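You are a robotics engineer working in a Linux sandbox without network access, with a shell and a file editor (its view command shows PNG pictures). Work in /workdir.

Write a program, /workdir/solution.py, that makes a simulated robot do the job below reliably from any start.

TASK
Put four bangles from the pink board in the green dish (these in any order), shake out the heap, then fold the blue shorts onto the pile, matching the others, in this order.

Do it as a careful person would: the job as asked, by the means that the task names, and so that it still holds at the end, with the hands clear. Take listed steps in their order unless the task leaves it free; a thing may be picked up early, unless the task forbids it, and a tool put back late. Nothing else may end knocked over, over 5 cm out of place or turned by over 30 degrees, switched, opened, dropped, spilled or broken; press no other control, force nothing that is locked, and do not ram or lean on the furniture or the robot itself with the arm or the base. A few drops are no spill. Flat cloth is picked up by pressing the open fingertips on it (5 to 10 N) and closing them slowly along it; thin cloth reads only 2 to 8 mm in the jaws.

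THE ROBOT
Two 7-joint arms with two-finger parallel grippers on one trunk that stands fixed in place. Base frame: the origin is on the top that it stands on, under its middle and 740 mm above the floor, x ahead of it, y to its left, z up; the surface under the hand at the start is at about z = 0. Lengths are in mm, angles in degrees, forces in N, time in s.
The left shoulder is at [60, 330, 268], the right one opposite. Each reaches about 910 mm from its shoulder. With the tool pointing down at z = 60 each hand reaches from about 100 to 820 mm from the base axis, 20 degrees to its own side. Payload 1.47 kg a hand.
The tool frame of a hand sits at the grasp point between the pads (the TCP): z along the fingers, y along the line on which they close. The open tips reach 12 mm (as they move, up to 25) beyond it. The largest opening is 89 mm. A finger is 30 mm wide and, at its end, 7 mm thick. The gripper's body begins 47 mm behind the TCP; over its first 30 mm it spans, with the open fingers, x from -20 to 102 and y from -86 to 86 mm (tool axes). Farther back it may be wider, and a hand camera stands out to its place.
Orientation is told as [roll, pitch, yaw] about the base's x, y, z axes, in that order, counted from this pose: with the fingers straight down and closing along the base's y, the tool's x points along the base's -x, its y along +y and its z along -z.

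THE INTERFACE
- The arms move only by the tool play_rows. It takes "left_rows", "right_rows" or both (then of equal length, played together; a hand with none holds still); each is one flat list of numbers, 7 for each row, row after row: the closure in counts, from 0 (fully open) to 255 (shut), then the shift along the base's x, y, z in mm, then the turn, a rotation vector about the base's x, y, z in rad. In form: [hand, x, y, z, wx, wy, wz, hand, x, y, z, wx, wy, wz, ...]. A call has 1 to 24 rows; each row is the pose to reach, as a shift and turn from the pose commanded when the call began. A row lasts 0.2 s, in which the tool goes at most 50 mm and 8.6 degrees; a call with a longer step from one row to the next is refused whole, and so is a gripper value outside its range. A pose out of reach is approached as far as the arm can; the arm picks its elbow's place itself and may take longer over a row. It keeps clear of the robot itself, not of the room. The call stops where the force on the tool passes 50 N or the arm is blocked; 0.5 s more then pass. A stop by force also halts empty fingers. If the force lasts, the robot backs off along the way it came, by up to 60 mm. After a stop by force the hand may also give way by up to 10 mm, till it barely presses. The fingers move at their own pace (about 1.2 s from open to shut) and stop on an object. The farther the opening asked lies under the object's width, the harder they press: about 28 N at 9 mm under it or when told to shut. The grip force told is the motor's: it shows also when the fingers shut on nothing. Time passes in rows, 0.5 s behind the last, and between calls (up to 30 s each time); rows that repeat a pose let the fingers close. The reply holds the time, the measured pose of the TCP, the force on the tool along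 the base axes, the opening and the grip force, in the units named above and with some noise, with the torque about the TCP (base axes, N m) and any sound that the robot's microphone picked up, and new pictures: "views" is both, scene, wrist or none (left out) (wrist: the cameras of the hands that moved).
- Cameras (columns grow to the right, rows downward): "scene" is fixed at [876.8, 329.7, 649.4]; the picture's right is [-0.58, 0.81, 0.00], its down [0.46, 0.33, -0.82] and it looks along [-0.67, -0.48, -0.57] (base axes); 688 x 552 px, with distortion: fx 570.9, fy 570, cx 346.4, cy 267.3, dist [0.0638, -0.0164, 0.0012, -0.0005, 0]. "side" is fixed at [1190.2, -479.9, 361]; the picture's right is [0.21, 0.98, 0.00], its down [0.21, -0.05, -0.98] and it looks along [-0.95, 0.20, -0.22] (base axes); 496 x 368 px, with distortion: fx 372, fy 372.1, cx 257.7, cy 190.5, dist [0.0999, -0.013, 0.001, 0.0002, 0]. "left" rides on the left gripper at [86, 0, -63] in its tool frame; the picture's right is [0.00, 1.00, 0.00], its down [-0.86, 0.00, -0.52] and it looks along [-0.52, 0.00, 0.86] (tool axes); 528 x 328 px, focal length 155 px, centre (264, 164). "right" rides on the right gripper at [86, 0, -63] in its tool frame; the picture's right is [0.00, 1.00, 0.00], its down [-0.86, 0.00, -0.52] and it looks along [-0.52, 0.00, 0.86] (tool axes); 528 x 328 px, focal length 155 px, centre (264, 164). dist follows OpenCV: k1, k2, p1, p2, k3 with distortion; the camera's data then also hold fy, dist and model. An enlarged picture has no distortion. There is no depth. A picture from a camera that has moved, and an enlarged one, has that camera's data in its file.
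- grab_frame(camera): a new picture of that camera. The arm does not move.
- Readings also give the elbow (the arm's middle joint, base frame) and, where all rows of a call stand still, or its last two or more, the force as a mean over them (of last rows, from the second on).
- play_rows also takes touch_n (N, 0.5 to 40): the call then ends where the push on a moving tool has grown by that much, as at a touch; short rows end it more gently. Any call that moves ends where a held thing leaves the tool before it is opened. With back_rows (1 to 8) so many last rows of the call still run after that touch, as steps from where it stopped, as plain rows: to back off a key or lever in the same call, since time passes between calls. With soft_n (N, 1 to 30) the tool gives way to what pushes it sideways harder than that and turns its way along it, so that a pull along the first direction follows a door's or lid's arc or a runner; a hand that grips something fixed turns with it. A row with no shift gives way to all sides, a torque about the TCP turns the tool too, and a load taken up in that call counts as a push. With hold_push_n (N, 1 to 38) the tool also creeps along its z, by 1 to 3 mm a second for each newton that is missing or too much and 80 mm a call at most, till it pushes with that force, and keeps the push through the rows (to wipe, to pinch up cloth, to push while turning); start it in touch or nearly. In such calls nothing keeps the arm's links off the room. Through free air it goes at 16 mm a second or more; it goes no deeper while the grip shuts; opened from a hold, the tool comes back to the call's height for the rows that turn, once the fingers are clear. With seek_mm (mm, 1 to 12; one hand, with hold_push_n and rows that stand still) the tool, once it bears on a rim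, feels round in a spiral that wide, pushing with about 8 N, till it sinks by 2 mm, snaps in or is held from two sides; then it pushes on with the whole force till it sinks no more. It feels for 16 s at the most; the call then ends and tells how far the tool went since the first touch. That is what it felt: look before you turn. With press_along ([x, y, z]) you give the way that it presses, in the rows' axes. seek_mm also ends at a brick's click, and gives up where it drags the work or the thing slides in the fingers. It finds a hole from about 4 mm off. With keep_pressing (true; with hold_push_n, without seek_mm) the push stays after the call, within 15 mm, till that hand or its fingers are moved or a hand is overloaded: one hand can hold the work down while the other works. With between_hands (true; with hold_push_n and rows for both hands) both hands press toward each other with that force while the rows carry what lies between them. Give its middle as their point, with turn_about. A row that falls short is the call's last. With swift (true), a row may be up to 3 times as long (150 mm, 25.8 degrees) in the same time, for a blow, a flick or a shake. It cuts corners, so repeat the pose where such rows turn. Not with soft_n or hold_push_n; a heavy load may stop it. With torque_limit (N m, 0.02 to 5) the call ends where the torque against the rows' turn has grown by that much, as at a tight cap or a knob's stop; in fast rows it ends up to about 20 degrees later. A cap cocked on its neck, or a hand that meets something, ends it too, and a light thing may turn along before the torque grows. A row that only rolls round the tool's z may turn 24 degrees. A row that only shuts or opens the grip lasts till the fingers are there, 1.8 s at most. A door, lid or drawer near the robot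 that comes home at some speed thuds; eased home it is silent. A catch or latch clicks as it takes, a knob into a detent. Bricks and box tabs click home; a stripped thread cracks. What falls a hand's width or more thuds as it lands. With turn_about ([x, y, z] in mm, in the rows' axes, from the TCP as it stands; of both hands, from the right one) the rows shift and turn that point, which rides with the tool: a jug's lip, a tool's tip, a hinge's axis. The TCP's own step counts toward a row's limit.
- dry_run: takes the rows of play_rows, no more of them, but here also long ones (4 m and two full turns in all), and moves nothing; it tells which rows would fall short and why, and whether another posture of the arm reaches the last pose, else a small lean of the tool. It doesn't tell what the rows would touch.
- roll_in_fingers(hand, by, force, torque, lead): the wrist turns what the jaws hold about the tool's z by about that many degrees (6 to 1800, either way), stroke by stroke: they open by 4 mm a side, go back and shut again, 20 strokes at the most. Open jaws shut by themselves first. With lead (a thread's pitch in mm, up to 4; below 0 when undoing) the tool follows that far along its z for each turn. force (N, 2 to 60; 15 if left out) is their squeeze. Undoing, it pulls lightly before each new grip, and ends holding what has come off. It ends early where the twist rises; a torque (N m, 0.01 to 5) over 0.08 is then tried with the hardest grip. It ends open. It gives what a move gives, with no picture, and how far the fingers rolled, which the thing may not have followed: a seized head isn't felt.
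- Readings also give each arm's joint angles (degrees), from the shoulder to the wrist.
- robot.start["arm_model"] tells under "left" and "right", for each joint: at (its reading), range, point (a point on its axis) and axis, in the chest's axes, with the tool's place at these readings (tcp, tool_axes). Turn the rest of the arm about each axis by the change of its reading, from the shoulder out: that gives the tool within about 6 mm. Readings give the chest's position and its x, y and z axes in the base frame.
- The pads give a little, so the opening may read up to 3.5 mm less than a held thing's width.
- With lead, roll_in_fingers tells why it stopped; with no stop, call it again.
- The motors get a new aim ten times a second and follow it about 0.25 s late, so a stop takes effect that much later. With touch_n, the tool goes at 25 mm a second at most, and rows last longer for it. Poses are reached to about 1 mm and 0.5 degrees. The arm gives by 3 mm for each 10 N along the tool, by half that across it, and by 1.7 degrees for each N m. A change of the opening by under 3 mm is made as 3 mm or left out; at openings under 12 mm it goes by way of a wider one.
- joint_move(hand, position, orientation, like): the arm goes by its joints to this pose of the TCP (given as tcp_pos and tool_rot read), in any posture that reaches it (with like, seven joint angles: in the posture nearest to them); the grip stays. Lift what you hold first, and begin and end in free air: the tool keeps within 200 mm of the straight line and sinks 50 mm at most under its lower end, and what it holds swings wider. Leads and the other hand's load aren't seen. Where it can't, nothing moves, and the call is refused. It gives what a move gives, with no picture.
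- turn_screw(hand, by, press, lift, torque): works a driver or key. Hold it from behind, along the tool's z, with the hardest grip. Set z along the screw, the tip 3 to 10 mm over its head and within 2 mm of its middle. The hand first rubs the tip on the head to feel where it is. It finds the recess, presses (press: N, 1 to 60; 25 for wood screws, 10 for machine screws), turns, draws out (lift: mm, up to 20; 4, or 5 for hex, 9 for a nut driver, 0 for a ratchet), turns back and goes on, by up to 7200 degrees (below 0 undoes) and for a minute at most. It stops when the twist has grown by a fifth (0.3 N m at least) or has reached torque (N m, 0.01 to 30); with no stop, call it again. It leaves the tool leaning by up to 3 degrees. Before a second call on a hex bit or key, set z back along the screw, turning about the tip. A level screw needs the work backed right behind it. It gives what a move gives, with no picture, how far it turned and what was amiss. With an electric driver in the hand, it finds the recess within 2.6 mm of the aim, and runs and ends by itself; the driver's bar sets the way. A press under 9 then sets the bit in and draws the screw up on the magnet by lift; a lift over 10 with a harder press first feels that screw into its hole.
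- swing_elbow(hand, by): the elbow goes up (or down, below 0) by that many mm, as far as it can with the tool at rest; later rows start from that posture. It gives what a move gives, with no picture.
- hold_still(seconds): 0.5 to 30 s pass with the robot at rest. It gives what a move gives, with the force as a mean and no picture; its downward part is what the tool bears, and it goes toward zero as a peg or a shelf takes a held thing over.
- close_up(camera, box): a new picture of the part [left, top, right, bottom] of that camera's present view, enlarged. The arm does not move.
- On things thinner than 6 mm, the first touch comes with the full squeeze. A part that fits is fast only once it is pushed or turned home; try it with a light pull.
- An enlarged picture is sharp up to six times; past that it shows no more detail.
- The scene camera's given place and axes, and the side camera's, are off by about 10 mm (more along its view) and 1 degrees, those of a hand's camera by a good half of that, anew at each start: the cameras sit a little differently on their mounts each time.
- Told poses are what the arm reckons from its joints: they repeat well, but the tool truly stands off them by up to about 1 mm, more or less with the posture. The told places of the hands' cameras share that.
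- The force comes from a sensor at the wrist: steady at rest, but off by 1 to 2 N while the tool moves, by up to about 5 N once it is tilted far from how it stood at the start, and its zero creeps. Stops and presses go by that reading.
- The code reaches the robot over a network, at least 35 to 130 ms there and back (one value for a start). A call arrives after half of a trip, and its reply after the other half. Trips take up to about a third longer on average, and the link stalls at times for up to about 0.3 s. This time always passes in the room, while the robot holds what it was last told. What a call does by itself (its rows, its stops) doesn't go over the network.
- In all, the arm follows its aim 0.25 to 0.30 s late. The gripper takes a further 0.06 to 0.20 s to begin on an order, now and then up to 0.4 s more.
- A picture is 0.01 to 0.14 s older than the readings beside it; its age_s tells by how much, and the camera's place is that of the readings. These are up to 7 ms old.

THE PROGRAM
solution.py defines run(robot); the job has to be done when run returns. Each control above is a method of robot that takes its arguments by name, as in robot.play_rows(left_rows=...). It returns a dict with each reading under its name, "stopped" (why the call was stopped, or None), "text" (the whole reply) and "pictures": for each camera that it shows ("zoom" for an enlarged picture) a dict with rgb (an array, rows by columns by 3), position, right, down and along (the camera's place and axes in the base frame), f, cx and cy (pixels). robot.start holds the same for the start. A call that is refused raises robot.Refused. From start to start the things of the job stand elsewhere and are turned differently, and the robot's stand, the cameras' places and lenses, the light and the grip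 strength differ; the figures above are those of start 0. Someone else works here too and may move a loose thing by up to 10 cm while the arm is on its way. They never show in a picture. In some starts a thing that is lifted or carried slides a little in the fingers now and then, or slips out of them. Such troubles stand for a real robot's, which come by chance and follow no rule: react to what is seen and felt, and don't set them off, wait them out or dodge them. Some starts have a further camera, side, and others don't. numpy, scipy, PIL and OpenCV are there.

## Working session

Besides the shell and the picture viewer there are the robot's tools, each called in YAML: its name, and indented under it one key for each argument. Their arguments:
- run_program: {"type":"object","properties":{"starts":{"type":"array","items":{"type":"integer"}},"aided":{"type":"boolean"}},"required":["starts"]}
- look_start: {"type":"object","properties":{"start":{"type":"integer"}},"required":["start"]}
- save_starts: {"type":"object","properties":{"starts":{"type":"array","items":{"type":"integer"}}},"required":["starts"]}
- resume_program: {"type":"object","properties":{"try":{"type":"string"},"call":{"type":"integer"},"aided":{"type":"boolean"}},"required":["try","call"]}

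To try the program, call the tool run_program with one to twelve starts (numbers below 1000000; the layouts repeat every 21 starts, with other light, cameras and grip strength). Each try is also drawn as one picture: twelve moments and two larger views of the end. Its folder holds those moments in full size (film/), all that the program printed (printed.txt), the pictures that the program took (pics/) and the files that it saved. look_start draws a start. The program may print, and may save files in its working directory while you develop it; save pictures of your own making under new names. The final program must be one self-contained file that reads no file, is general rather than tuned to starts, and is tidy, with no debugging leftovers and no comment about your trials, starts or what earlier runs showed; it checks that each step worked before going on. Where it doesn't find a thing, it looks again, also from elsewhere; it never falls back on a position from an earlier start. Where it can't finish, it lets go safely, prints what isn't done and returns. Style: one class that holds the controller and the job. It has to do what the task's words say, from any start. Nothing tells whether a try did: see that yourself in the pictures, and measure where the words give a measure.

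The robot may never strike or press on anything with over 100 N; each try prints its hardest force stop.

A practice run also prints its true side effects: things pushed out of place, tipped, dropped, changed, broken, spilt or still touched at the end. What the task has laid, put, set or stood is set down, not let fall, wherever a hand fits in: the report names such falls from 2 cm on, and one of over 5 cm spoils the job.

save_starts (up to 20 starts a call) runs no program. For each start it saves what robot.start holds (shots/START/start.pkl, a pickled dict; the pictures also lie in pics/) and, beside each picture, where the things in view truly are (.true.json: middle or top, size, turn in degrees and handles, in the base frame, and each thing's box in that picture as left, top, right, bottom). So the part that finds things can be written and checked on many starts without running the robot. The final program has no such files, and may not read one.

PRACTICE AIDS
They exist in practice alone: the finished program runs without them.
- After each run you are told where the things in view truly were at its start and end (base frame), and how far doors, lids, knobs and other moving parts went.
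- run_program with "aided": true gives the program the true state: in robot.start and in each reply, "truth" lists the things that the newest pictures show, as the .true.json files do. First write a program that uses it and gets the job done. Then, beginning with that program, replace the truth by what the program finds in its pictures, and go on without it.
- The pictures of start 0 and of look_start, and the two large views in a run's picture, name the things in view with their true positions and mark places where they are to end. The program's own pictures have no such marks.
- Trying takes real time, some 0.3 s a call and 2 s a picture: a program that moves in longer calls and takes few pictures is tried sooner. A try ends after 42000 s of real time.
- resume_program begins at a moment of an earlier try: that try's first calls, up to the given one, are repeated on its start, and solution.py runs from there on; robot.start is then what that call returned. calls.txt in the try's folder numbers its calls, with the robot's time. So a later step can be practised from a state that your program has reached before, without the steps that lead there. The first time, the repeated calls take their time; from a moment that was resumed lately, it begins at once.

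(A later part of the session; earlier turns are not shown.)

```bash
cd /workdir; sed -n 820,1200p src/job.py
```

```text
    def inner_spots(self, outline):
        """Places a little inside the outline of the shorts which the right hand can reach."""
        middle = outline.mean(axis=0)
        spots = [point + inset * unit(heading(middle - point)) for point in outline[::10] for inset in (32, 70)]
        return [spot for spot in spots if self.within_reach(spot) and self.depth(spot, outline) > 20]

    def take_back(self, outline):
        """Pinch the waistband's end where it was last laid; give its handedness, or 0 if it is not there."""
        (place, angle, handed), self.laid_end = self.laid_end, None
        inward = unit(angle + handed * 90)
        tips = [tip for tip in outline[self.corners(outline, 10, 130)[0]] if apart(tip, place) < 50]
        if not tips:
            return 0
        spot = min(tips, key=lambda tip: tip @ inward) + 22 * unit(angle) + (16 + 4 * handed) * inward
        lean = np.clip((240 - apart(spot, SHOULDER["right"])) / 2.5, 0, 25)
        self.travel("right", at(spot, 200), 180 + angle, lean, 180 + angle)
        self.pinch({"right": (spot, tool(180 + angle, lean, 180 + angle))}, BITE, 30, inward=6 * inward)
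        return handed

    def pick_anywhere(self, outline):
        """Pinch the shorts with the right hand, as far as may be from where it last let go of them."""
        middle = outline.mean(axis=0)
        away = middle if self.let_go is None else self.let_go
        spot = max(self.inner_spots(outline), key=lambda spot: apart(spot, away), default=middle)
        spin = heading(spot[:2] - SHOULDER["right"]) + 150
        self.travel("right", at(spot, 220), spin)
        self.pinch({"right": (spot, tool(spin))}, 50.0, 40)

    def lift(self, middle):
        """Draw the shorts straight up from where they lie, so that they come to hang uncurled."""
        bearing = heading(middle[:2] - SHOULDER["right"])
        above = at(SHOULDER["right"], 620 + self.ground(middle))
        above += np.clip(apart(middle, above), 350, 430) * unit(bearing)
        self.shift("right", 125 * UP + 30 * unit(heading(middle - self.position("right"))))
        spin = np.clip(self.spin("right"), bearing + 10, bearing + 350)
        self.move("right", above, tool(spin, 25, bearing), step=40, rest=3)
        if bearing > 10:
            spin -= bearing
            self.move("right", at(HANGER, 690), tool(spin, 25, 0), step=40, rest=2)
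            self.by_joints("right", at(HANGER, 690), spin, tool(spin, 25, 0))
        self.require_hold("right")

    def hang(self, spin):
        """Bring the hanging shorts in front of the left hand, and turn them to spin."""
        self.follow(self.turning_way("right", HANGER, spin, 25, 0), step=40)
        self.now = self.robot.hold_still(seconds=2.5)
        self.require_hold("right")

    def look_for_free_corner(self):
        self.opening["left"] = OPEN
        views = []
        for place, lean, toward in (((560, -245, 220), 100, -100), ((480, -180, 220), 100, -100),
                                    ((380, -170, 220), 100, -90)):
            self.move("left", place, tool(toward + 180, lean, toward), rest=1)
            views.append(self.view("left"))
        return self.find_free_corner(views)

    def take_free_corner(self, handed):
        """Sight the waistband's other end from the side, turn it toward the left hand and take it."""
        untried = [150 + handed * turn for turn in (-45, 10, 65, -100)]
        spin = untried.pop(0)
        for _ in range(8):
            self.hang(spin)
            corner = self.look_for_free_corner()
            if corner is None:
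                if not untried:
                    break
                spin = untried.pop(0)
                continue
            top = self.position("right")
            outward = wrap(heading(corner - top), 158)
            if abs(outward - 158) > 26:
                spin = np.clip(wrap(spin + 158 - outward, 180), 40, 325)
                continue
            self.hang(max(spin + 110 - outward, 0))
            corner = at(top + apart(corner, top) * unit(110), corner[2])
            ahead = unit(-78)
            self.follow([{"left": (corner + s * ahead + z * UP, tool(102, 108, -78))}
                         for s, z in ((-75, -30), (10, -30), (10, 15))], step=30, rest=1)
            self.shut(["left"])
            if self.holds("left"):
                return
            self.jaws(["left"], OPEN)
            self.shift("left", -120 * ahead)
        raise RuntimeError("the waistband's other end was not caught")

    def stretch_and_shake(self):
        """Draw the waistband taut between the hands and shake the shorts out."""
        self.follow([{"left": ((420, -280, 530), tool(90, 50, -90)),
                      "right": ((420, -566, 530), tool(180, 30, -30))}], step=40)
        while self.force("right")[1] - self.force("left")[1] < 5:
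            self.require_hold(*HANDS)
            if self.span() > WAIST + 30:
                raise RuntimeError("the hands do not hold the waistband's ends")
            self.shift("right", np.array([0, -12, 0]))
        if self.span() < WAIST - 88:
            raise RuntimeError("the hands do not hold the waistband's ends")
        poses = self.poses(HANDS)
        self.play([{hand: (p + [x, 0, z], r) for hand, (p, r) in poses.items()}
                   for x, z in ((35, 0), (-35, -35)) * 3 + ((0, 0), (0, 0))], swift=True)
        self.require_hold(*HANDS)

    def span(self):
        return float(np.linalg.norm(self.position("left") - self.position("right")))

    def lay_open(self):
        """Hang the shorts beyond the table's edge and draw them over it, waist first, past the dish."""
        angle = np.clip((self.dish[0][1] - 50) / 7, -7, -2)
        span = self.span() - 4
        end = np.array([188.0, -488.0, 0.0])

        def line(ahead, z, turned, left, right):
            middle = at(end + ahead * unit(angle) + span / 2 * unit(angle + 90), z)
            across = span / 2 * unit(turned + 90)
            return {"left": (middle + across, tool(*left)), "right": (middle - across, tool(*right))}

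        out = (110, 65, -50), (180, 35, -20)
        self.follow([line(462, 500, 0, *out)], step=40, rest=2)
        self.require_hold(*HANDS)
        last = line(0, 42, angle, (90, 18, -70), (180 + angle, 15, 165))
        if self.clearance(last["left"][0], []) < 45:
            last["left"][0][2] += PILE_TOP
        self.follow([line(482, 200, 0, *out), line(255, 130, angle, (100, 38, -65), (185, 10, 0)), last],
                    step=40)
        self.require_hold(*HANDS)
        self.laid_end = end + (-25, -15, 0), angle, 1
        self.jaws(HANDS, 50.0)
        self.follow([{"left": (self.position("left") + [10, 45, 130], None),
                      "right": (self.position("right") + [50, -20, 150], None)}])
        self.stand_by()

    def stand_by(self):
        self.opening["left"] = OPEN
        self.travel("left", (350, 130, 280), 150, rest=0)

    def park(self):
        """Put the left hand out of the way, in the posture from which its elbow stays clear."""
        place = (330, 330, 380)
        self.opening["left"] = OPEN
        if apart(self.position("left"), place) > 20:
            self.travel("left", place, 60, rest=0)
        if abs(self.now["left_joint angles"][2]) > 10:
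            self.by_joints("left", place, 60, tool(60))

    def halve(self, waist, angle, shape):
        """Lift the shorts by the waistband's middle and both legs' inner seams, and lay them halved."""
        level, middle, gap = self.between_legs(shape, min(RISE + 115, TABLE_FRONT - 24 - waist[0]))
        legs = waist + level * unit(angle) + middle * unit(angle + 90)
        right, left = self.sides(shape, 40)
        band = (waist + max(30, 228 - waist[0]) * unit(angle)
                + np.clip((left - right) / 2 + 5, 0, 25) * unit(angle + 90))
        rotation = tool(180 + angle)
        self.opening.update(left=70.0, right=88.0)
        self.travel("right", at(legs, 130), 180 + angle, rest=0)
        self.close_gap(legs, rotation, gap)
        self.shift("right", 80 * UP)
        self.by_joints("right", (330, -660, 250), 180, rotation)
        self.move("left", at(band + [30, 120, 0], 130), rotation)
        self.pinch({"left": (band, rotation)}, 70.0)
        self.move("left", at(band, 40), tool(180 + angle, 24, angle - 90), step=20)
        self.move("right", at(legs, 130))
        self.pinch({"right": (legs, rotation)}, 88.0)
        length = apart(band, legs)

        def ridge(y, z, turned, left, right):
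            point = np.array([232.0, y, z])
            return {"left": (point, tool(180 + turned, left, turned - 90)),
                    "right": (point + length * unit(turned), tool(180 + turned, right, turned + 90))}

        self.follow([ridge(band[1] + 30, 180, angle, 25, 0), ridge(-170, 370, 0, 20, 0)], step=30, rest=2)
        self.require_hold(*HANDS)
        self.follow([ridge(-90, 310, 0, 15, 0), ridge(-215, 165, -3, 20, 15), ridge(-355, 62, -6, 30, 40)], step=25)
        self.require_hold(*HANDS)
        self.jaws(HANDS, 30.0)
        self.follow([{"left": (self.position("left") + [0, 35, 45], None),
                      "right": (self.position("right") + [0, -50, 40], None)},
                     {"left": (self.position("left") + [30, 200, 120], None),
                      "right": (self.position("right") + [0, -60, 200], None)}], step=30)
        self.stand_by()

    def close_gap(self, point, rotation, gap):
        """Draw the two legs together with a stroke of the right hand's fingers."""
        self.touch("right", point, rotation)
        self.jaws(["right"], max(80 - gap, 16), hold_push_n=6, press_along=[0, 0, -1])
        self.jaws(["right"], self.opening["right"] + 4)
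        self.move("right", at(point, 70))
        self.opening["right"] = 88.0

    def slide_aside(self):
        """Slide the halved shorts off the board, on which a pinch misses layers; measure them there."""
        goal = np.array([440.0, -528.0, 0.0])
        for _ in range(3):
            fold, angle, *widths = self.look_halved()
            if apart(fold, goal) < 35:
                return fold, angle, *widths
            self.slide(fold - 25 * unit(angle) + 28 * unit(angle + 90), 90 + angle, goal + [-25, 28, 0], -angle)
        raise RuntimeError("the halved shorts do not slide")

    def fold_onto_pile(self, fold, angle, width, widest):
        """Lift the halved shorts by the line of the cross fold and lay them on the pile.

        The line is skewed a little, so that the legs fan out to the pile's width. The waistband
        comes down behind the pile and is drawn onto it, which smooths its corners.
        """
        inset, skew = 25.0, -np.clip((310 - widest) / 6.2, 1.5, 6.5)
        short = 23 - 4.5 * skew
        start = fold - short * unit(angle) + inset * unit(angle + 90)
        angle += skew
        spots = {"left": start + (width - inset - 48) * unit(angle + 90), "right": start}
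        turns = {"left": tool(90 + angle, 22, angle - 90), "right": tool(90 + angle)}
        self.opening.update(left=85.0, right=85.0)
        self.travel("right", at(start, 160), 90 + angle, rest=0)
        self.move("left", at(spots["left"], 130), turns["left"])
        self.pinch({hand: (spot, turns[hand]) for hand, spot in spots.items()}, 85.0,
                   least=7.0, inward=9 * unit(angle - 90))
        span = self.span() - 3

        def line(point, z, turned, lean):
            leant = tool(90 + turned, lean, 180 + turned)
            return {"left": (at(point + span * unit(turned + 90), z), leant), "right": (at(point, z), leant)}

        self.follow([line(start + [-30, 60, 0], 130, angle, 0), line((350, -300, 0), 355, angle, 0)], step=35)
        self.require_hold(*HANDS)
        corner, angle = self.pile
        ahead, turned = unit(angle), angle + skew
        front = corner + (inset + 16 + max(276 - widest, 0) / 2) * unit(angle + 90) - (short - 10) * ahead
        rear = front - min(PILE_LENGTH - 10 - short, front[0] - 100) * ahead
        room = next(s for s in range(0, 200, 5) if apart(rear + s * ahead, SHOULDER["right"]) > 152)
        rear, askew = rear + room * ahead, turned + np.degrees(room / span)
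        self.follow([line(rear + 110 * ahead, 360, turned, 25)], step=35)
        self.follow([line(rear, 340, askew, 50)], step=20, rest=5)
        self.require_hold(*HANDS)
        self.follow([line(rear, 278, askew, 50), line(front - 68 * ahead, 105, turned, 55),
                     line(front, 70, turned, 55)], step=25, rest=1)
        self.laid_end = corner + (10 - PILE_LENGTH) * ahead + WAIST / 2 * unit(angle + 90), angle, -1
        self.jaws(HANDS, 36.0)
        self.follow([{hand: (self.position(hand) + s * ahead + z * UP, None) for hand in HANDS}
                     for s, z in ((55, 25), (60, 140))], step=20)
        self.park()

    def look_at_pile(self):
        corner, angle = self.pile or (np.array([380.0, -130.0, 0.0]), 0.0)
        return self.overlook(corner - 120 * unit(angle) + 140 * unit(angle + 90), 380, size=620)

    def put_down(self):
        """Lay out on the table what a hand still holds up of the shorts, and let go."""
        raised = [hand for hand in HANDS if self.holds(hand) and self.position(hand)[2] > 110]
        for hand in HANDS:
            if hand not in raised[-1:]:
                self.jaws([hand], 50.0)
                self.move(hand, at(self.position(hand), max(self.position(hand)[2], 200)))
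        if raised == ["left"]:
            self.travel("right", (380, -720, 300), 150)
            self.follow([{"left": (place, tool(90, lean, -90))} for place, lean in
                         (((480, -300, 560), 60), ((540, -400, 420), 55), ((300, -330, 90), 35))], step=40)
        else:
            self.park()
        if "right" in raised:
            self.move("right", at(self.position("right"), max(self.position("right")[2], 450)), step=40)
            self.travel("right", (480, -400, 660), 170, 35, 0)
            self.move("right", (655, -380, 615), tool(170, 55, 0), step=35, rest=4)
            self.follow([{"right": (place, tool(*turn))} for place, turn in (
                ((690, -380, 200), (170, 35, 0)), ((400, -570, 110), (135, 10, -30)), ((-10, -730, 50), (95,)))],
                step=40)
        for hand in raised[-1:]:
            self.let_go = self.position(hand)
            self.jaws([hand], 50.0)
            self.shift(hand, 150 * UP)
        self.park()

    def pick_up(self):
        """Lift the shorts by an end of the waistband, laying them out anew till one shows."""
        while self.now["time"] < PATIENCE:
            for look in range(2):
                view, outline = self.find_shorts()
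                middle = (outline.min(axis=0) + outline.max(axis=0)) / 2
                if self.misses >= 3:
                    break
                handed = (self.laid_end and self.take_back(outline)) or self.pick_corner(view, outline)
                if handed:
                    self.let_go, self.misses = None, self.misses + 1
                    self.lift(middle)
                    return handed
                if look == 0:
                    self.draw_out(view, outline)
            self.laid_end, self.misses = None, 0
            self.pick_anywhere(outline)
            self.lift(middle)
            self.put_down()
        raise RuntimeError("no end of the waistband shows")

    def look_open(self):
        lying = self.measure_open(self.overlook((390, -340), 420, size=800))
        if lying is None:
            raise RuntimeError("the shorts do not lie open")
        return lying

    def look_halved(self):
        halved = self.measure_halved(self.overlook((390, -370), 380, size=640))
        if halved is None:
            raise RuntimeError("the halves do not lie together")
        return halved

    def fold_once(self):
        self.take_free_corner(self.pick_up())
        self.stretch_and_shake()
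        self.lay_open()
        lying = self.look_open()
        self.laid_end, self.misses = None, 0
        self.halve(*lying)
        halved = self.slide_aside()
        self.locate_pile([self.look_at_pile()])
        self.fold_onto_pile(*halved)
        edges = self.measure_folded(self.look_at_pile())
        if edges is None or edges.max() > 22 or np.abs([*edges, edges[:2].sum(), edges[2:].sum()]).max() > 28:
            raise RuntimeError("the fold does not match the pile")

    def fold_shorts(self):
        if self.pile is None:
            self.locate_pile([self.look_at_pile()])
        if self.pile is None:
            raise RuntimeError("the pile is not in sight")
        for attempt in range(ATTEMPTS):
            try:
                if attempt:
                    self.put_down()
                return self.fold_once()
            except self.troubles as trouble:
                print("with the shorts:", trouble)
            if self.now["time"] > PATIENCE:
                break
        raise RuntimeError("no attempt at the shorts came out right")

    # The whole job

    def release(self, hand):
        """Lower what a hand holds until it rests, let go and rise."""
        if self.holds(hand):
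            self.move(hand, at(self.position(hand), 30), step=10, touch_n=3)
        self.jaws([hand], 30.0)
        self.move(hand, at(self.position(hand), max(self.position(hand)[2], 140)))

    def give_up(self):
        """Lay down whatever is held and leave both hands open and clear."""
        laying = [self.put_down] if len(self.stored) >= BANGLES else []
        for step in laying + [partial(self.release, hand) for hand in HANDS]:
            try:
                step()
            except self.troubles as trouble:
                print("while letting go:", trouble)

    def run(self):
        undone = ["putting the bangles in the dish", "folding the shorts onto the pile"]
        try:
            self.view("left")
            self.park()
            for step in (self.store_bangles, self.fold_shorts):
                step()
                undone.pop(0)
        except self.troubles as trouble:
            self.give_up()
            print(f"Not done: {' and '.join(undone)} ({trouble}).")
        else:
            print("The bangles are in the dish and the shorts lie folded on the pile.")


def run(robot):
    Job(robot).run()
```

```bash
cd /workdir; diff src/job_063.py src/job.py; cat tools/ed.py; cat tools/mk.sh; cat src/x0.py; cat src/dev.py
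```

```text
35c35
< ATTEMPTS = 30
---
> ATTEMPTS = 14
76a77
>         self.laid_end = None
813,815c814
<         foot, middle = at(SHOULDER["right"], 0), outline.mean(axis=0)
<         spots = [point + inset * unit(heading(middle - point)) for point in outline[::10] for inset in (32, 70)]
<         spots = [spot for spot in spots if self.within_reach(spot) and self.depth(spot, outline) > 20]
---
>         foot, spots = at(SHOULDER["right"], 0), self.inner_spots(outline)
820a820,825
>     def inner_spots(self, outline):
>         """Places a little inside the outline of the shorts which the right hand can reach."""
>         middle = outline.mean(axis=0)
>         spots = [point + inset * unit(heading(middle - point)) for point in outline[::10] for inset in (32, 70)]
>         return [spot for spot in spots if self.within_reach(spot) and self.depth(spot, outline) > 20]
> 
822,826c827,831
<         """Pinch the waistband's upper end as it lies folded on the pile; give its handedness, or 0."""
<         corner, angle = self.pile
<         tips = self.in_seam_terms(outline[self.corners(outline, 10, 130)[0]], corner, angle)
<         tips = tips[(tips[:, 0] < 55 - PILE_LENGTH) & (np.abs(tips[:, 1] - WAIST / 2) < 45)]
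<         if not len(tips):
---
>         """Pinch the waistband's end where it was last laid; give its handedness, or 0 if it is not there."""
>         (place, angle, handed), self.laid_end = self.laid_end, None
>         inward = unit(angle + handed * 90)
>         tips = [tip for tip in outline[self.corners(outline, 10, 130)[0]] if apart(tip, place) < 50]
>         if not tips:
828,832c833,837
<         along, across = tips[tips[:, 1].argmax()] + (22, -BITE / 2)
<         spot = corner + along * unit(angle) + across * unit(angle + 90)
<         self.travel("right", at(spot, 220), 180 + angle)
<         self.pinch({"right": (spot, tool(180 + angle))}, BITE, 30, inward=6 * unit(angle - 90))
<         return -1
---
>         spot = min(tips, key=lambda tip: tip @ inward) + 22 * unit(angle) + (16 + 4 * handed) * inward
>         lean = np.clip((240 - apart(spot, SHOULDER["right"])) / 2.5, 0, 25)
>         self.travel("right", at(spot, 200), 180 + angle, lean, 180 + angle)
>         self.pinch({"right": (spot, tool(180 + angle, lean, 180 + angle))}, BITE, 30, inward=6 * inward)
>         return handed
834,835c839,840
<     def pick_tip(self, outline):
<         """Pinch the tip farthest from where the shorts were let go: what hung lowest is a corner."""
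---
>     def pick_anywhere(self, outline):
>         """Pinch the shorts with the right hand, as far as may be from where it last let go of them."""
838,846c843,844
<         grips = []
<         for index in self.corners(outline, 18, 155)[0]:
<             around = np.roll(outline, -index, axis=0)
<             inward = unit(heading(around[np.arange(-45, 46)].mean(axis=0) - around[0]))
<             spot = around[0] + 24 * inward
<             if self.within_reach(spot) and self.depth(spot, outline) > 10:
<                 grips.append((spot, inward))
<         spot, inward = max(grips, key=lambda grip: apart(grip[0], away), default=(middle, unit(0)))
<         spin = wrap(heading(inward), heading(spot[:2] - SHOULDER["right"]) + 165, 180)
---
>         spot = max(self.inner_spots(outline), key=lambda spot: apart(spot, away), default=middle)
>         spin = heading(spot[:2] - SHOULDER["right"]) + 150
848c846
<         self.pinch({"right": (spot, tool(spin))}, BITE, 40, inward=8 * inward)
---
>         self.pinch({"right": (spot, tool(spin))}, 50.0, 40)
946a945
>         self.laid_end = end + (-25, -15, 0), angle, 1
956a956,957
>         """Put the left hand out of the way, in the posture from which its elbow stays clear."""
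>         place = (330, 330, 380)
958,959c959,962
<         if apart(self.position("left"), (330, 330)) > 20:
<             self.travel("left", (330, 330, 380), 60, rest=0)
---
>         if apart(self.position("left"), place) > 20:
>             self.travel("left", place, 60, rest=0)
>         if abs(self.now["left_joint angles"][2]) > 10:
>             self.by_joints("left", place, 60, tool(60))
1021c1024
<         inset, skew = 25.0, -np.clip((309 - widest) / 6.5, 1.5, 5)
---
>         inset, skew = 25.0, -np.clip((310 - widest) / 6.2, 1.5, 6.5)
1050a1054
>         self.laid_end = corner + (10 - PILE_LENGTH) * ahead + WAIST / 2 * unit(angle + 90), angle, -1
1075,1077c1079,1083
<             self.follow(self.turning_way("right", (490, -380, 680), 140, 35, 0), step=40, rest=5)
<             self.follow([{"right": ((340, -600, 370), tool(120, 18, -40))},
<                          {"right": ((50, -720, 50), tool(100))}], step=40)
---
>             self.travel("right", (480, -400, 660), 170, 35, 0)
>             self.move("right", (655, -380, 615), tool(170, 55, 0), step=35, rest=4)
>             self.follow([{"right": (place, tool(*turn))} for place, turn in (
>                 ((690, -380, 200), (170, 35, 0)), ((400, -570, 110), (135, 10, -30)), ((-10, -730, 50), (95,)))],
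>                 step=40)
1085,1100c1091,1109
<         """Lift the shorts by an end of the waistband, or by what may be one; give its handedness."""
<         for look in range(2):
<             view, outline = self.find_shorts()
<             if np.mean(self.ground(outline) > 0) > 0.7:
<                 handed = self.take_back(outline)
<             else:
<                 handed = self.pick_corner(view, outline) if self.misses < 3 else 0
<             if handed:
<                 break
<             if look == 0:
<                 self.draw_out(view, outline)
<         else:
<             self.pick_tip(outline)
<         self.misses = self.misses + 1 if handed else 0
<         self.lift((outline.min(axis=0) + outline.max(axis=0)) / 2)
<         return handed or 1
---
>         """Lift the shorts by an end of the waistband, laying them out anew till one shows."""
>         while self.now["time"] < PATIENCE:
>             for look in range(2):
>                 view, outline = self.find_shorts()
>                 middle = (outline.min(axis=0) + outline.max(axis=0)) / 2
>                 if self.misses >= 3:
>                     break
>                 handed = (self.laid_end and self.take_back(outline)) or self.pick_corner(view, outline)
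>                 if handed:
>                     self.let_go, self.misses = None, self.misses + 1
>                     self.lift(middle)
>                     return handed
>                 if look == 0:
>                     self.draw_out(view, outline)
>             self.laid_end, self.misses = None, 0
>             self.pick_anywhere(outline)
>             self.lift(middle)
>             self.put_down()
>         raise RuntimeError("no end of the waistband shows")
1119c1128
<         self.misses = 0
---
>         self.laid_end, self.misses = None, 0
import re
s=open('/workdir/src/job.py').read()
def sub(a,b):
    global s
    assert s.count(a)==1,(s.count(a),a); s=s.replace(a,b)
def method(name,new):
    global s
    m=re.search(r'    def '+name+r'\(.*?(?=\n    def |\n    @|\n    # |\n\ndef run)',s,re.S); assert m,name
    s=s[:m.start()]+(new.strip('\n')+'\n' if new else '')+s[m.end()+(0 if new else 1):]
def save(): open('/workdir/src/job.py','w').write(s)
#!/bin/sh
cd /workdir; cat src/job.py src/dev.py src/x.py > solution.py; python3 -c "import solution"

import os, glob, json
class Exp(Dev):
    pass
    def recall(s, run):
        """State of an earlier try from its last picture; variant from the queue."""
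        fs = sorted(glob.glob("/workdir/runs/%s/*.pkl" % run), key=os.path.getmtime)
        D = pickle.load(open(fs[-1], "rb")); s.mount = D["mount"]; s.white = D["white"]; s.pile = D["pile"]
        t = [t for t in json.load(open(glob.glob("/workdir/shots/%d/pics/*scene*.true.json" % (s.start % 21))[0]))["things"] if t["name"].startswith("green")][0]
        s.dish = (at(t["centre"], 30), wrap(t["yaw"], 0, 90))
        for h in HANDS: s.opening[h] = 0.0 if s.now[h + "_grasp_force"] > 2 else s.gap(h)
    def snap(s, *cams):
        for c in cams: s.robot.grab_frame(camera=c)
    def zoom(s, p, size=260, cam="scene"):
        if not hasattr(s, "fixed"): s.fixed = {}
        c = s.fixed.get(cam) or s.fixed.setdefault(cam, s.robot.grab_frame(camera=cam)["pictures"][cam])
        q = np.array([c[k] for k in ("right", "down", "along")]) @ (np.array(p, float) - c["position"]); m = q[:2] / q[2] * c["f"] + [c["cx"], c["cy"]]; h = c["f"] * size / 2 / q[2]
        H, W = c["rgb"].shape[:2]; m = np.clip(m, 20, [W - 20, H - 20])
        old, s.robot.tag = s.robot.tag, "zoom"; s.robot.close_up(camera=cam, box=I([*np.maximum(m - h, 0), *np.minimum(m + h, [W, H])])); s.robot.tag = old
    def close_gap(s, p, r, gap):
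        print("  gap", gap, I(p)); super().close_gap(p, r, gap)
    def run(s):
        here = os.getcwd().split("/")[-1]; s.n = int(here[:3]); s.start = int(here.split("start")[1])


# ---- development shim ----
import builtins, pickle, time, traceback
def I(a): return np.round(np.array(a, float)).astype(int).tolist()
def print(*a):
    with open("log.txt", "a") as f: builtins.print(*a, file=f)
def which(robot):
    if "scene" not in (robot.start.get("pictures") or {}): return -1
    key = robot.start["pictures"]["scene"]["position"]
    T = {0:(876,329),1:(1043,-297),2:(858,-542),3:(752,-605),4:(780,-446),5:(755,334),6:(687,-925),7:(804,-461),8:(1015,-163),9:(879,-343),10:(1001,-700),11:(1215,164),12:(847,240),13:(881,134),14:(1028,-487),15:(1040,-2),16:(857,87),17:(858,238),18:(1154,-987),19:(846,264)}
    return min(T, key=lambda k: abs(T[k][0] - key[0]) + abs(T[k][1] - key[1]))

class Spy:
    def __init__(s, robot): s.r = robot; s.start = robot.start; s.Refused = robot.Refused; s.truth = {}; s.n = 0; s.tag = ""; s.calls = 0; s.job = None; s.learn(robot.start)
    def learn(s, r):
        T = r.get("truth") or []
        for name in {t["name"] for t in T}: s.truth[name] = [t for t in T if t["name"] == name]
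    def __getattr__(s, name):
        def call(**kw):
            r = getattr(s.r, name)(**kw); s.calls += 1
            if name in ("grab_frame", "close_up"):
                s.learn(r); s.n += 1
                pic = next(iter(r["pictures"].values()))
                pickle.dump({"pic": pic, "truth": r.get("truth"), "cam": kw["camera"], "mount": s.job.mount, "white": s.job.white, "now": {k: v for k, v in s.job.now.items() if k not in ("pictures", "truth")}, "pile": s.job.pile}, open("%02d_%s.pkl" % (s.n, s.tag), "wb"))
            elif name == "joint_move": print("  joint_move", kw["hand"], I(s.job.now[kw["hand"] + "_joint angles"]), "->", I(r[kw["hand"] + "_joint angles"]), r["stopped"])
            elif r.get("stopped") and "changed by" not in r["stopped"]: print("  STOP", r["stopped"][:120])
            return r
        return call

class Dev(Job):
    def __init__(s, robot):
        super().__init__(Spy(robot)); s.robot.job = s; s.v = which(robot)
    def T(s, name):
        for k, v in s.robot.truth.items():
            if k.startswith(name): return v
    def say(s, tag, hands=HANDS):
        L = s.now
        print(tag, "#%d t=%.0f" % (s.robot.calls, L["time"]), *["| %s p%s f%s g%.1f/%.0f q%s" % (h[0], I(L[h + "_tcp_pos"]), I(L[h + "_force"]), L[h + "_finger_gap"], L[h + "_grasp_force"], I(L[h + "_joint angles"])) for h in hands])
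    def show(s, tag, snap=None):
        if snap: s.robot.grab_frame(camera=snap)
        t = s.T("blue")
        if t: t = t[0]; print("  ", tag, "own", I(t["own_corners"]), "neck", I(t["neck"]), "open", t["lies_open"], "top", t["top_z"], "box", I(t["corners"]))
    def jaws(s, hands, *o, **k):
        if s.robot.tag in ("take_bangle", "set_bangle"): print("   jaws", o, "at", I(s.position("right")), s.gap("right"))
        elif o[-1] > 8: s.say("  opening", hands)
        super().jaws(hands, *o, **k)
        if o[-1] == 0 and s.robot.tag != "take_bangle": s.say("  shut", hands)
    def calibrate(s, views):
        t = time.process_time(); super().calibrate(views); print("  mount", s.mount["right"].round(1), "cpu %.1f" % (time.process_time() - t))
    def survey(s, first):
        r = super().survey(first)
        if s.T("bangle"):
            B = [np.array(t["centre"]) for t in s.robot.start["truth"] if t["name"] == "bangle"]
            P = s.T("folded cream")[0]; pc = np.array(P["centre"]) + 140 * unit(P["yaw"] - 90) - 159.5 * unit(P["yaw"])
            print("  rings err", [I(min((x - b for b in B), key=np.linalg.norm)[:2]) for x in r], "pile err", s.pile and (I((s.pile[0] - pc)[:2]), round(s.pile[1] - P["yaw"] + 90, 1)))
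        else: print("  rings", I(r), "pile", s.pile)
        return r
    def inspect_dish(s):
        super().inspect_dish()
        print("  dish", I(s.dish[0][:2] - (s.T("green")[0]["centre"][:2] if s.T("green") else 0)), "stored", [I(r[:2]) for r in s.stored])
    def waist_corners(s, view, outline):
        r = super().waist_corners(view, outline); W = np.array(s.T("blue")[0]["own_corners"][3]) if s.T("blue") else 0
        print("  corners", [(round(float(c[0]), 2), I((c[1] - W)[:2]), round(heading(c[3]))) for c in r[:2]]); return r
    def find_free_corner(s, views):
        r = super().find_free_corner(views)
        print("  W2", r is not None and I(r), "true", s.T("blue") and I(np.array(s.T("blue")[0]["own_corners"]) - s.position("right"))); return r
    def measure_open(s, view):
        r = super().measure_open(view); print("  open", r and (I(r[0]), round(r[1], 1), [I(s.sides(r[2], l)) for l in (40, 335)])); s.show("flat"); return r
    def measure_halved(s, view):
        r = super().measure_halved(view); print("  halved", r and (I(r[0]), I(r[1:]))); s.show("halved"); return r
    def measure_folded(s, view):
        r = super().measure_folded(view); print("  folded", r is not None and I(r), "pile", I(s.pile[0]), round(s.pile[1], 1)); s.show("end", "scene"); return r

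def traced(name):
    inner = getattr(Dev, name)
    def f(s, *a, **k):
        old, s.robot.tag = s.robot.tag, name
        try: return inner(s, *a, **k)
        finally:
            if name not in ("take_bangle", "set_bangle", "survey"): s.say(name)
            s.robot.tag = old
    setattr(Dev, name, f)
for name in "survey take_bangle set_bangle store_bangles pick_corner lift pick_anywhere take_back pick_up put_down fold_once take_free_corner stretch_and_shake lay_open close_gap halve slide slide_aside fold_onto_pile fold_shorts".split(): traced(name)

def run(robot):
    job = Exp(robot)
    try: job.run()
    except Exception: print("END", traceback.format_exc()[-600:] if "RuntimeError" not in traceback.format_exc() else traceback.format_exc().splitlines()[-1])
```

```bash
cd /workdir; sed -n 130,160p runs/064_start9/calls.txt | cut -c1-260
```

```text
130 165.9 s play_rows
131 166.0 s grab_frame
132 170.8 s play_rows
133 173.9 s hold_still
134 175.7 s play_rows
135 175.8 s grab_frame
136 177.3 s play_rows
137 177.3 s grab_frame
138 178.8 s play_rows
139 178.8 s grab_frame
140 181.1 s play_rows
141 184.2 s hold_still
142 186.8 s play_rows
143 190.4 s play_rows
144 191.6 s play_rows
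145 194.1 s play_rows
146 195.0 s play_rows
147 195.8 s play_rows
148 196.6 s play_rows
149 197.4 s play_rows
150 198.3 s play_rows
151 199.1 s play_rows
152 199.9 s play_rows
153 200.8 s play_rows
154 201.6 s play_rows
155 203.0 s play_rows
156 204.0 s play_rows
157 204.8 s play_rows
158 206.9 s play_rows
159 207.8 s play_rows
160 211.3 s joint_move
```

```bash
cd /workdir; grep -n "" runs/064_start9/log.txt | sed -n 22,70p | cut -c1-250
```

```text
22:  joint_move right [31, 14, 21, 115, -8, 38, 5] -> [-73, -30, -6, 114, 10, 92, -78] None
23:  corners [(1.78, [-9, 3], -48), (-0.89, [280, 10], 162)]
24:  corners [(1.77, [-7, 7], -51), (-1.87, [12, 17], -2)]
25:  shut #105 t=127 | r p[93, -686, 29] f[1, 0, 7] g11.2/21 q[-80, 4, -5, 152, 1, 24, -35]
26:pick_corner #105 t=127 | l p[330, 330, 380] f[0, 0, 0] g88.9/0 q[2, -39, -2, 125, -1, 94, -119] | r p[93, -686, 29] f[1, 0, 7] g11.2/21 q[-80, 4, -5, 152, 1, 24, -35]
27:lift #107 t=132 | l p[330, 330, 380] f[0, 0, 0] g88.9/0 q[2, -39, -2, 125, -1, 94, -119] | r p[189, -741, 622] f[1, 0, -4] g9.9/17 q[-73, -9, 0, 67, 0, 97, -22]
28:pick_up #107 t=132 | l p[330, 330, 380] f[0, 0, 0] g88.9/0 q[2, -39, -2, 125, -1, 94, -119] | r p[189, -741, 622] f[1, 0, -4] g9.9/17 q[-73, -9, 0, 67, 0, 97, -22]
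29:  W2 False true [[-6, -10, -460], [100, -24, -627], [-106, -22, -337], [6, 8, -23]]
30:  W2 False true [[3, -22, -458], [99, 9, -628], [-63, -91, -347], [2, 2, -26]]
31:  W2 False true [[27, -22, -461], [35, 83, -628], [49, -118, -345], [4, -7, -25]]
32:  W2 [318, -410, 309] true [[-4, 0, -472], [114, -2, -628], [-101, 11, -324], [17, 9, -23]]
33:  shut #144 t=192 | l p[387, -333, 323] f[0, 0, 1] g2.4/28 q[38, 31, 24, 104, 154, 60, -173]
34:take_free_corner #144 t=192 | l p[387, -333, 323] f[0, 0, 1] g2.4/28 q[38, 31, 24, 104, 154, 60, -173] | r p[420, -420, 630] f[0, 0, -4] g5.9/7 q[-87, -25, 34, 70, 36, 110, 145]
35:stretch_and_shake #155 t=203 | l p[375, -314, 366] f[1, -2, 1] g2.4/28 q[38, 19, 25, 101, 138, 30, -152] | r p[386, -577, 559] f[0, 3, -5] g4.4/28 q[-157, -53, 34, 88, 80, 131, 162]
36:lay_open #157 t=205 | l p[430, -290, 371] f[-1, -5, 2] g2.4/28 q[36, 19, 24, 97, 130, 22, -146] | r p[412, -569, 550] f[0, 5, -6] g4.4/28 q[-160, -58, 33, 90, 87, 133, 175]
37:fold_once #157 t=205 | l p[430, -290, 371] f[-1, -5, 2] g2.4/28 q[36, 19, 24, 97, 130, 22, -146] | r p[412, -569, 550] f[0, 5, -6] g4.4/28 q[-160, -58, 33, 90, 87, 133, 175]
38:with the shorts: a pose is out of reach
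39:  opening #157 t=205 | l p[430, -290, 371] f[-1, -5, 2] g2.4/28 q[36, 19, 24, 97, 130, 22, -146]
40:  joint_move left [36, 19, 24, 97, 130, 22, -146] -> [1, -39, -1, 125, 0, 94, -120] None
41:going straight, as the joint move was refused: it found no way there; nothing moved
42:put_down #165 t=216 | l p[331, 329, 380] f[0, 0, 0] g88.9/0 q[1, -39, 0, 125, 0, 93, -119] | r p[412, -570, 550] f[0, 0, -4] g4.4/28 q[-159, -58, 33, 90, 87, 133, 175]
43:with the shorts: a pose is out of reach
44:  opening #165 t=216 | l p[331, 329, 380] f[0, 0, 0] g88.9/0 q[1, -39, 0, 125, 0, 93, -119]
45:going straight, as the joint move was refused: it found no way there; nothing moved
46:put_down #171 t=222 | l p[331, 329, 380] f[0, 0, 0] g49.9/0 q[1, -39, 0, 125, 0, 93, -119] | r p[413, -570, 547] f[0, 0, -3] g4.4/28 q[-159, -58, 33, 90, 86, 133, 175]
47:with the shorts: a pose is out of reach
48:  opening #171 t=222 | l p[331, 329, 380] f[0, 0, 0] g49.9/0 q[1, -39, 0, 125, 0, 93, -119]
49:going straight, as the joint move was refused: it found no way there; nothing moved
50:put_down #177 t=227 | l p[331, 329, 380] f[0, 0, 0] g49.9/0 q[1, -39, 0, 125, 0, 93, -119] | r p[413, -570, 545] f[0, -1, -3] g4.4/28 q[-159, -59, 33, 90, 86, 133, 176]
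51:with the shorts: a pose is out of reach
52:  opening #177 t=227 | l p[331, 329, 380] f[0, 0, 0] g49.9/0 q[1, -39, 0, 125, 0, 93, -119]
53:going straight, as the joint move was refused: it found no way there; nothing moved
54:put_down #183 t=232 | l p[331, 329, 380] f[0, 0, 0] g49.9/0 q[1, -39, 0, 125, 0, 93, -119] | r p[415, -569, 543] f[0, -1, -3] g4.4/28 q[-159, -59, 34, 90, 86, 133, 175]
55:with the shorts: a pose is out of reach
56:  opening #183 t=232 | l p[331, 329, 380] f[0, 0, 0] g49.9/0 q[1, -39, 0, 125, 0, 93, -119]
57:going straight, as the joint move was refused: it found no way there; nothing moved
58:put_down #189 t=237 | l p[331, 329, 380] f[0, 0, 0] g49.9/0 q[1, -39, 0, 125, 0, 93, -119] | r p[415, -570, 540] f[0, 0, -4] g4.4/28 q[-159, -59, 34, 91, 86, 133, 175]
59:with the shorts: a pose is out of reach
60:  opening #189 t=237 | l p[331, 329, 380] f[0, 0, 0] g49.9/0 q[1, -39, 0, 125, 0, 93, -119]
61:going straight, as the joint move was refused: it found no way there; nothing moved
62:put_down #195 t=242 | l p[331, 329, 380] f[0, 0, 0] g49.9/0 q[1, -39, 0, 125, 0, 93, -119] | r p[416, -568, 538] f[0, 0, -4] g4.4/27 q[-160, -60, 33, 91, 86, 134, 175]
63:with the shorts: a pose is out of reach
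64:  opening #195 t=242 | l p[331, 329, 380] f[0, 0, 0] g49.9/0 q[1, -39, 0, 125, 0, 93, -119]
65:going straight, as the joint move was refused: it found no way there; nothing moved
66:put_down #201 t=247 | l p[331, 329, 380] f[0, 0, 0] g49.9/0 q[1, -39, 0, 125, 0, 93, -119] | r p[416, -567, 535] f[0, -1, -4] g4.4/28 q[-160, -60, 33, 91, 86, 134, 176]
67:with the shorts: a pose is out of reach
68:  opening #201 t=247 | l p[331, 329, 380] f[0, 0, 0] g49.9/0 q[1, -39, 0, 125, 0, 93, -119]
69:going straight, as the joint move was refused: it found no way there; nothing moved
70:put_down #207 t=252 | l p[331, 329, 380] f[0, 0, 0] g49.9/0 q[1, -39, 0, 125, 0, 93, -119] | r p[417, -567, 534] f[0, -1, -4] g4.4/28 q[-161, -61, 33, 92, 87, 135, 175]
```

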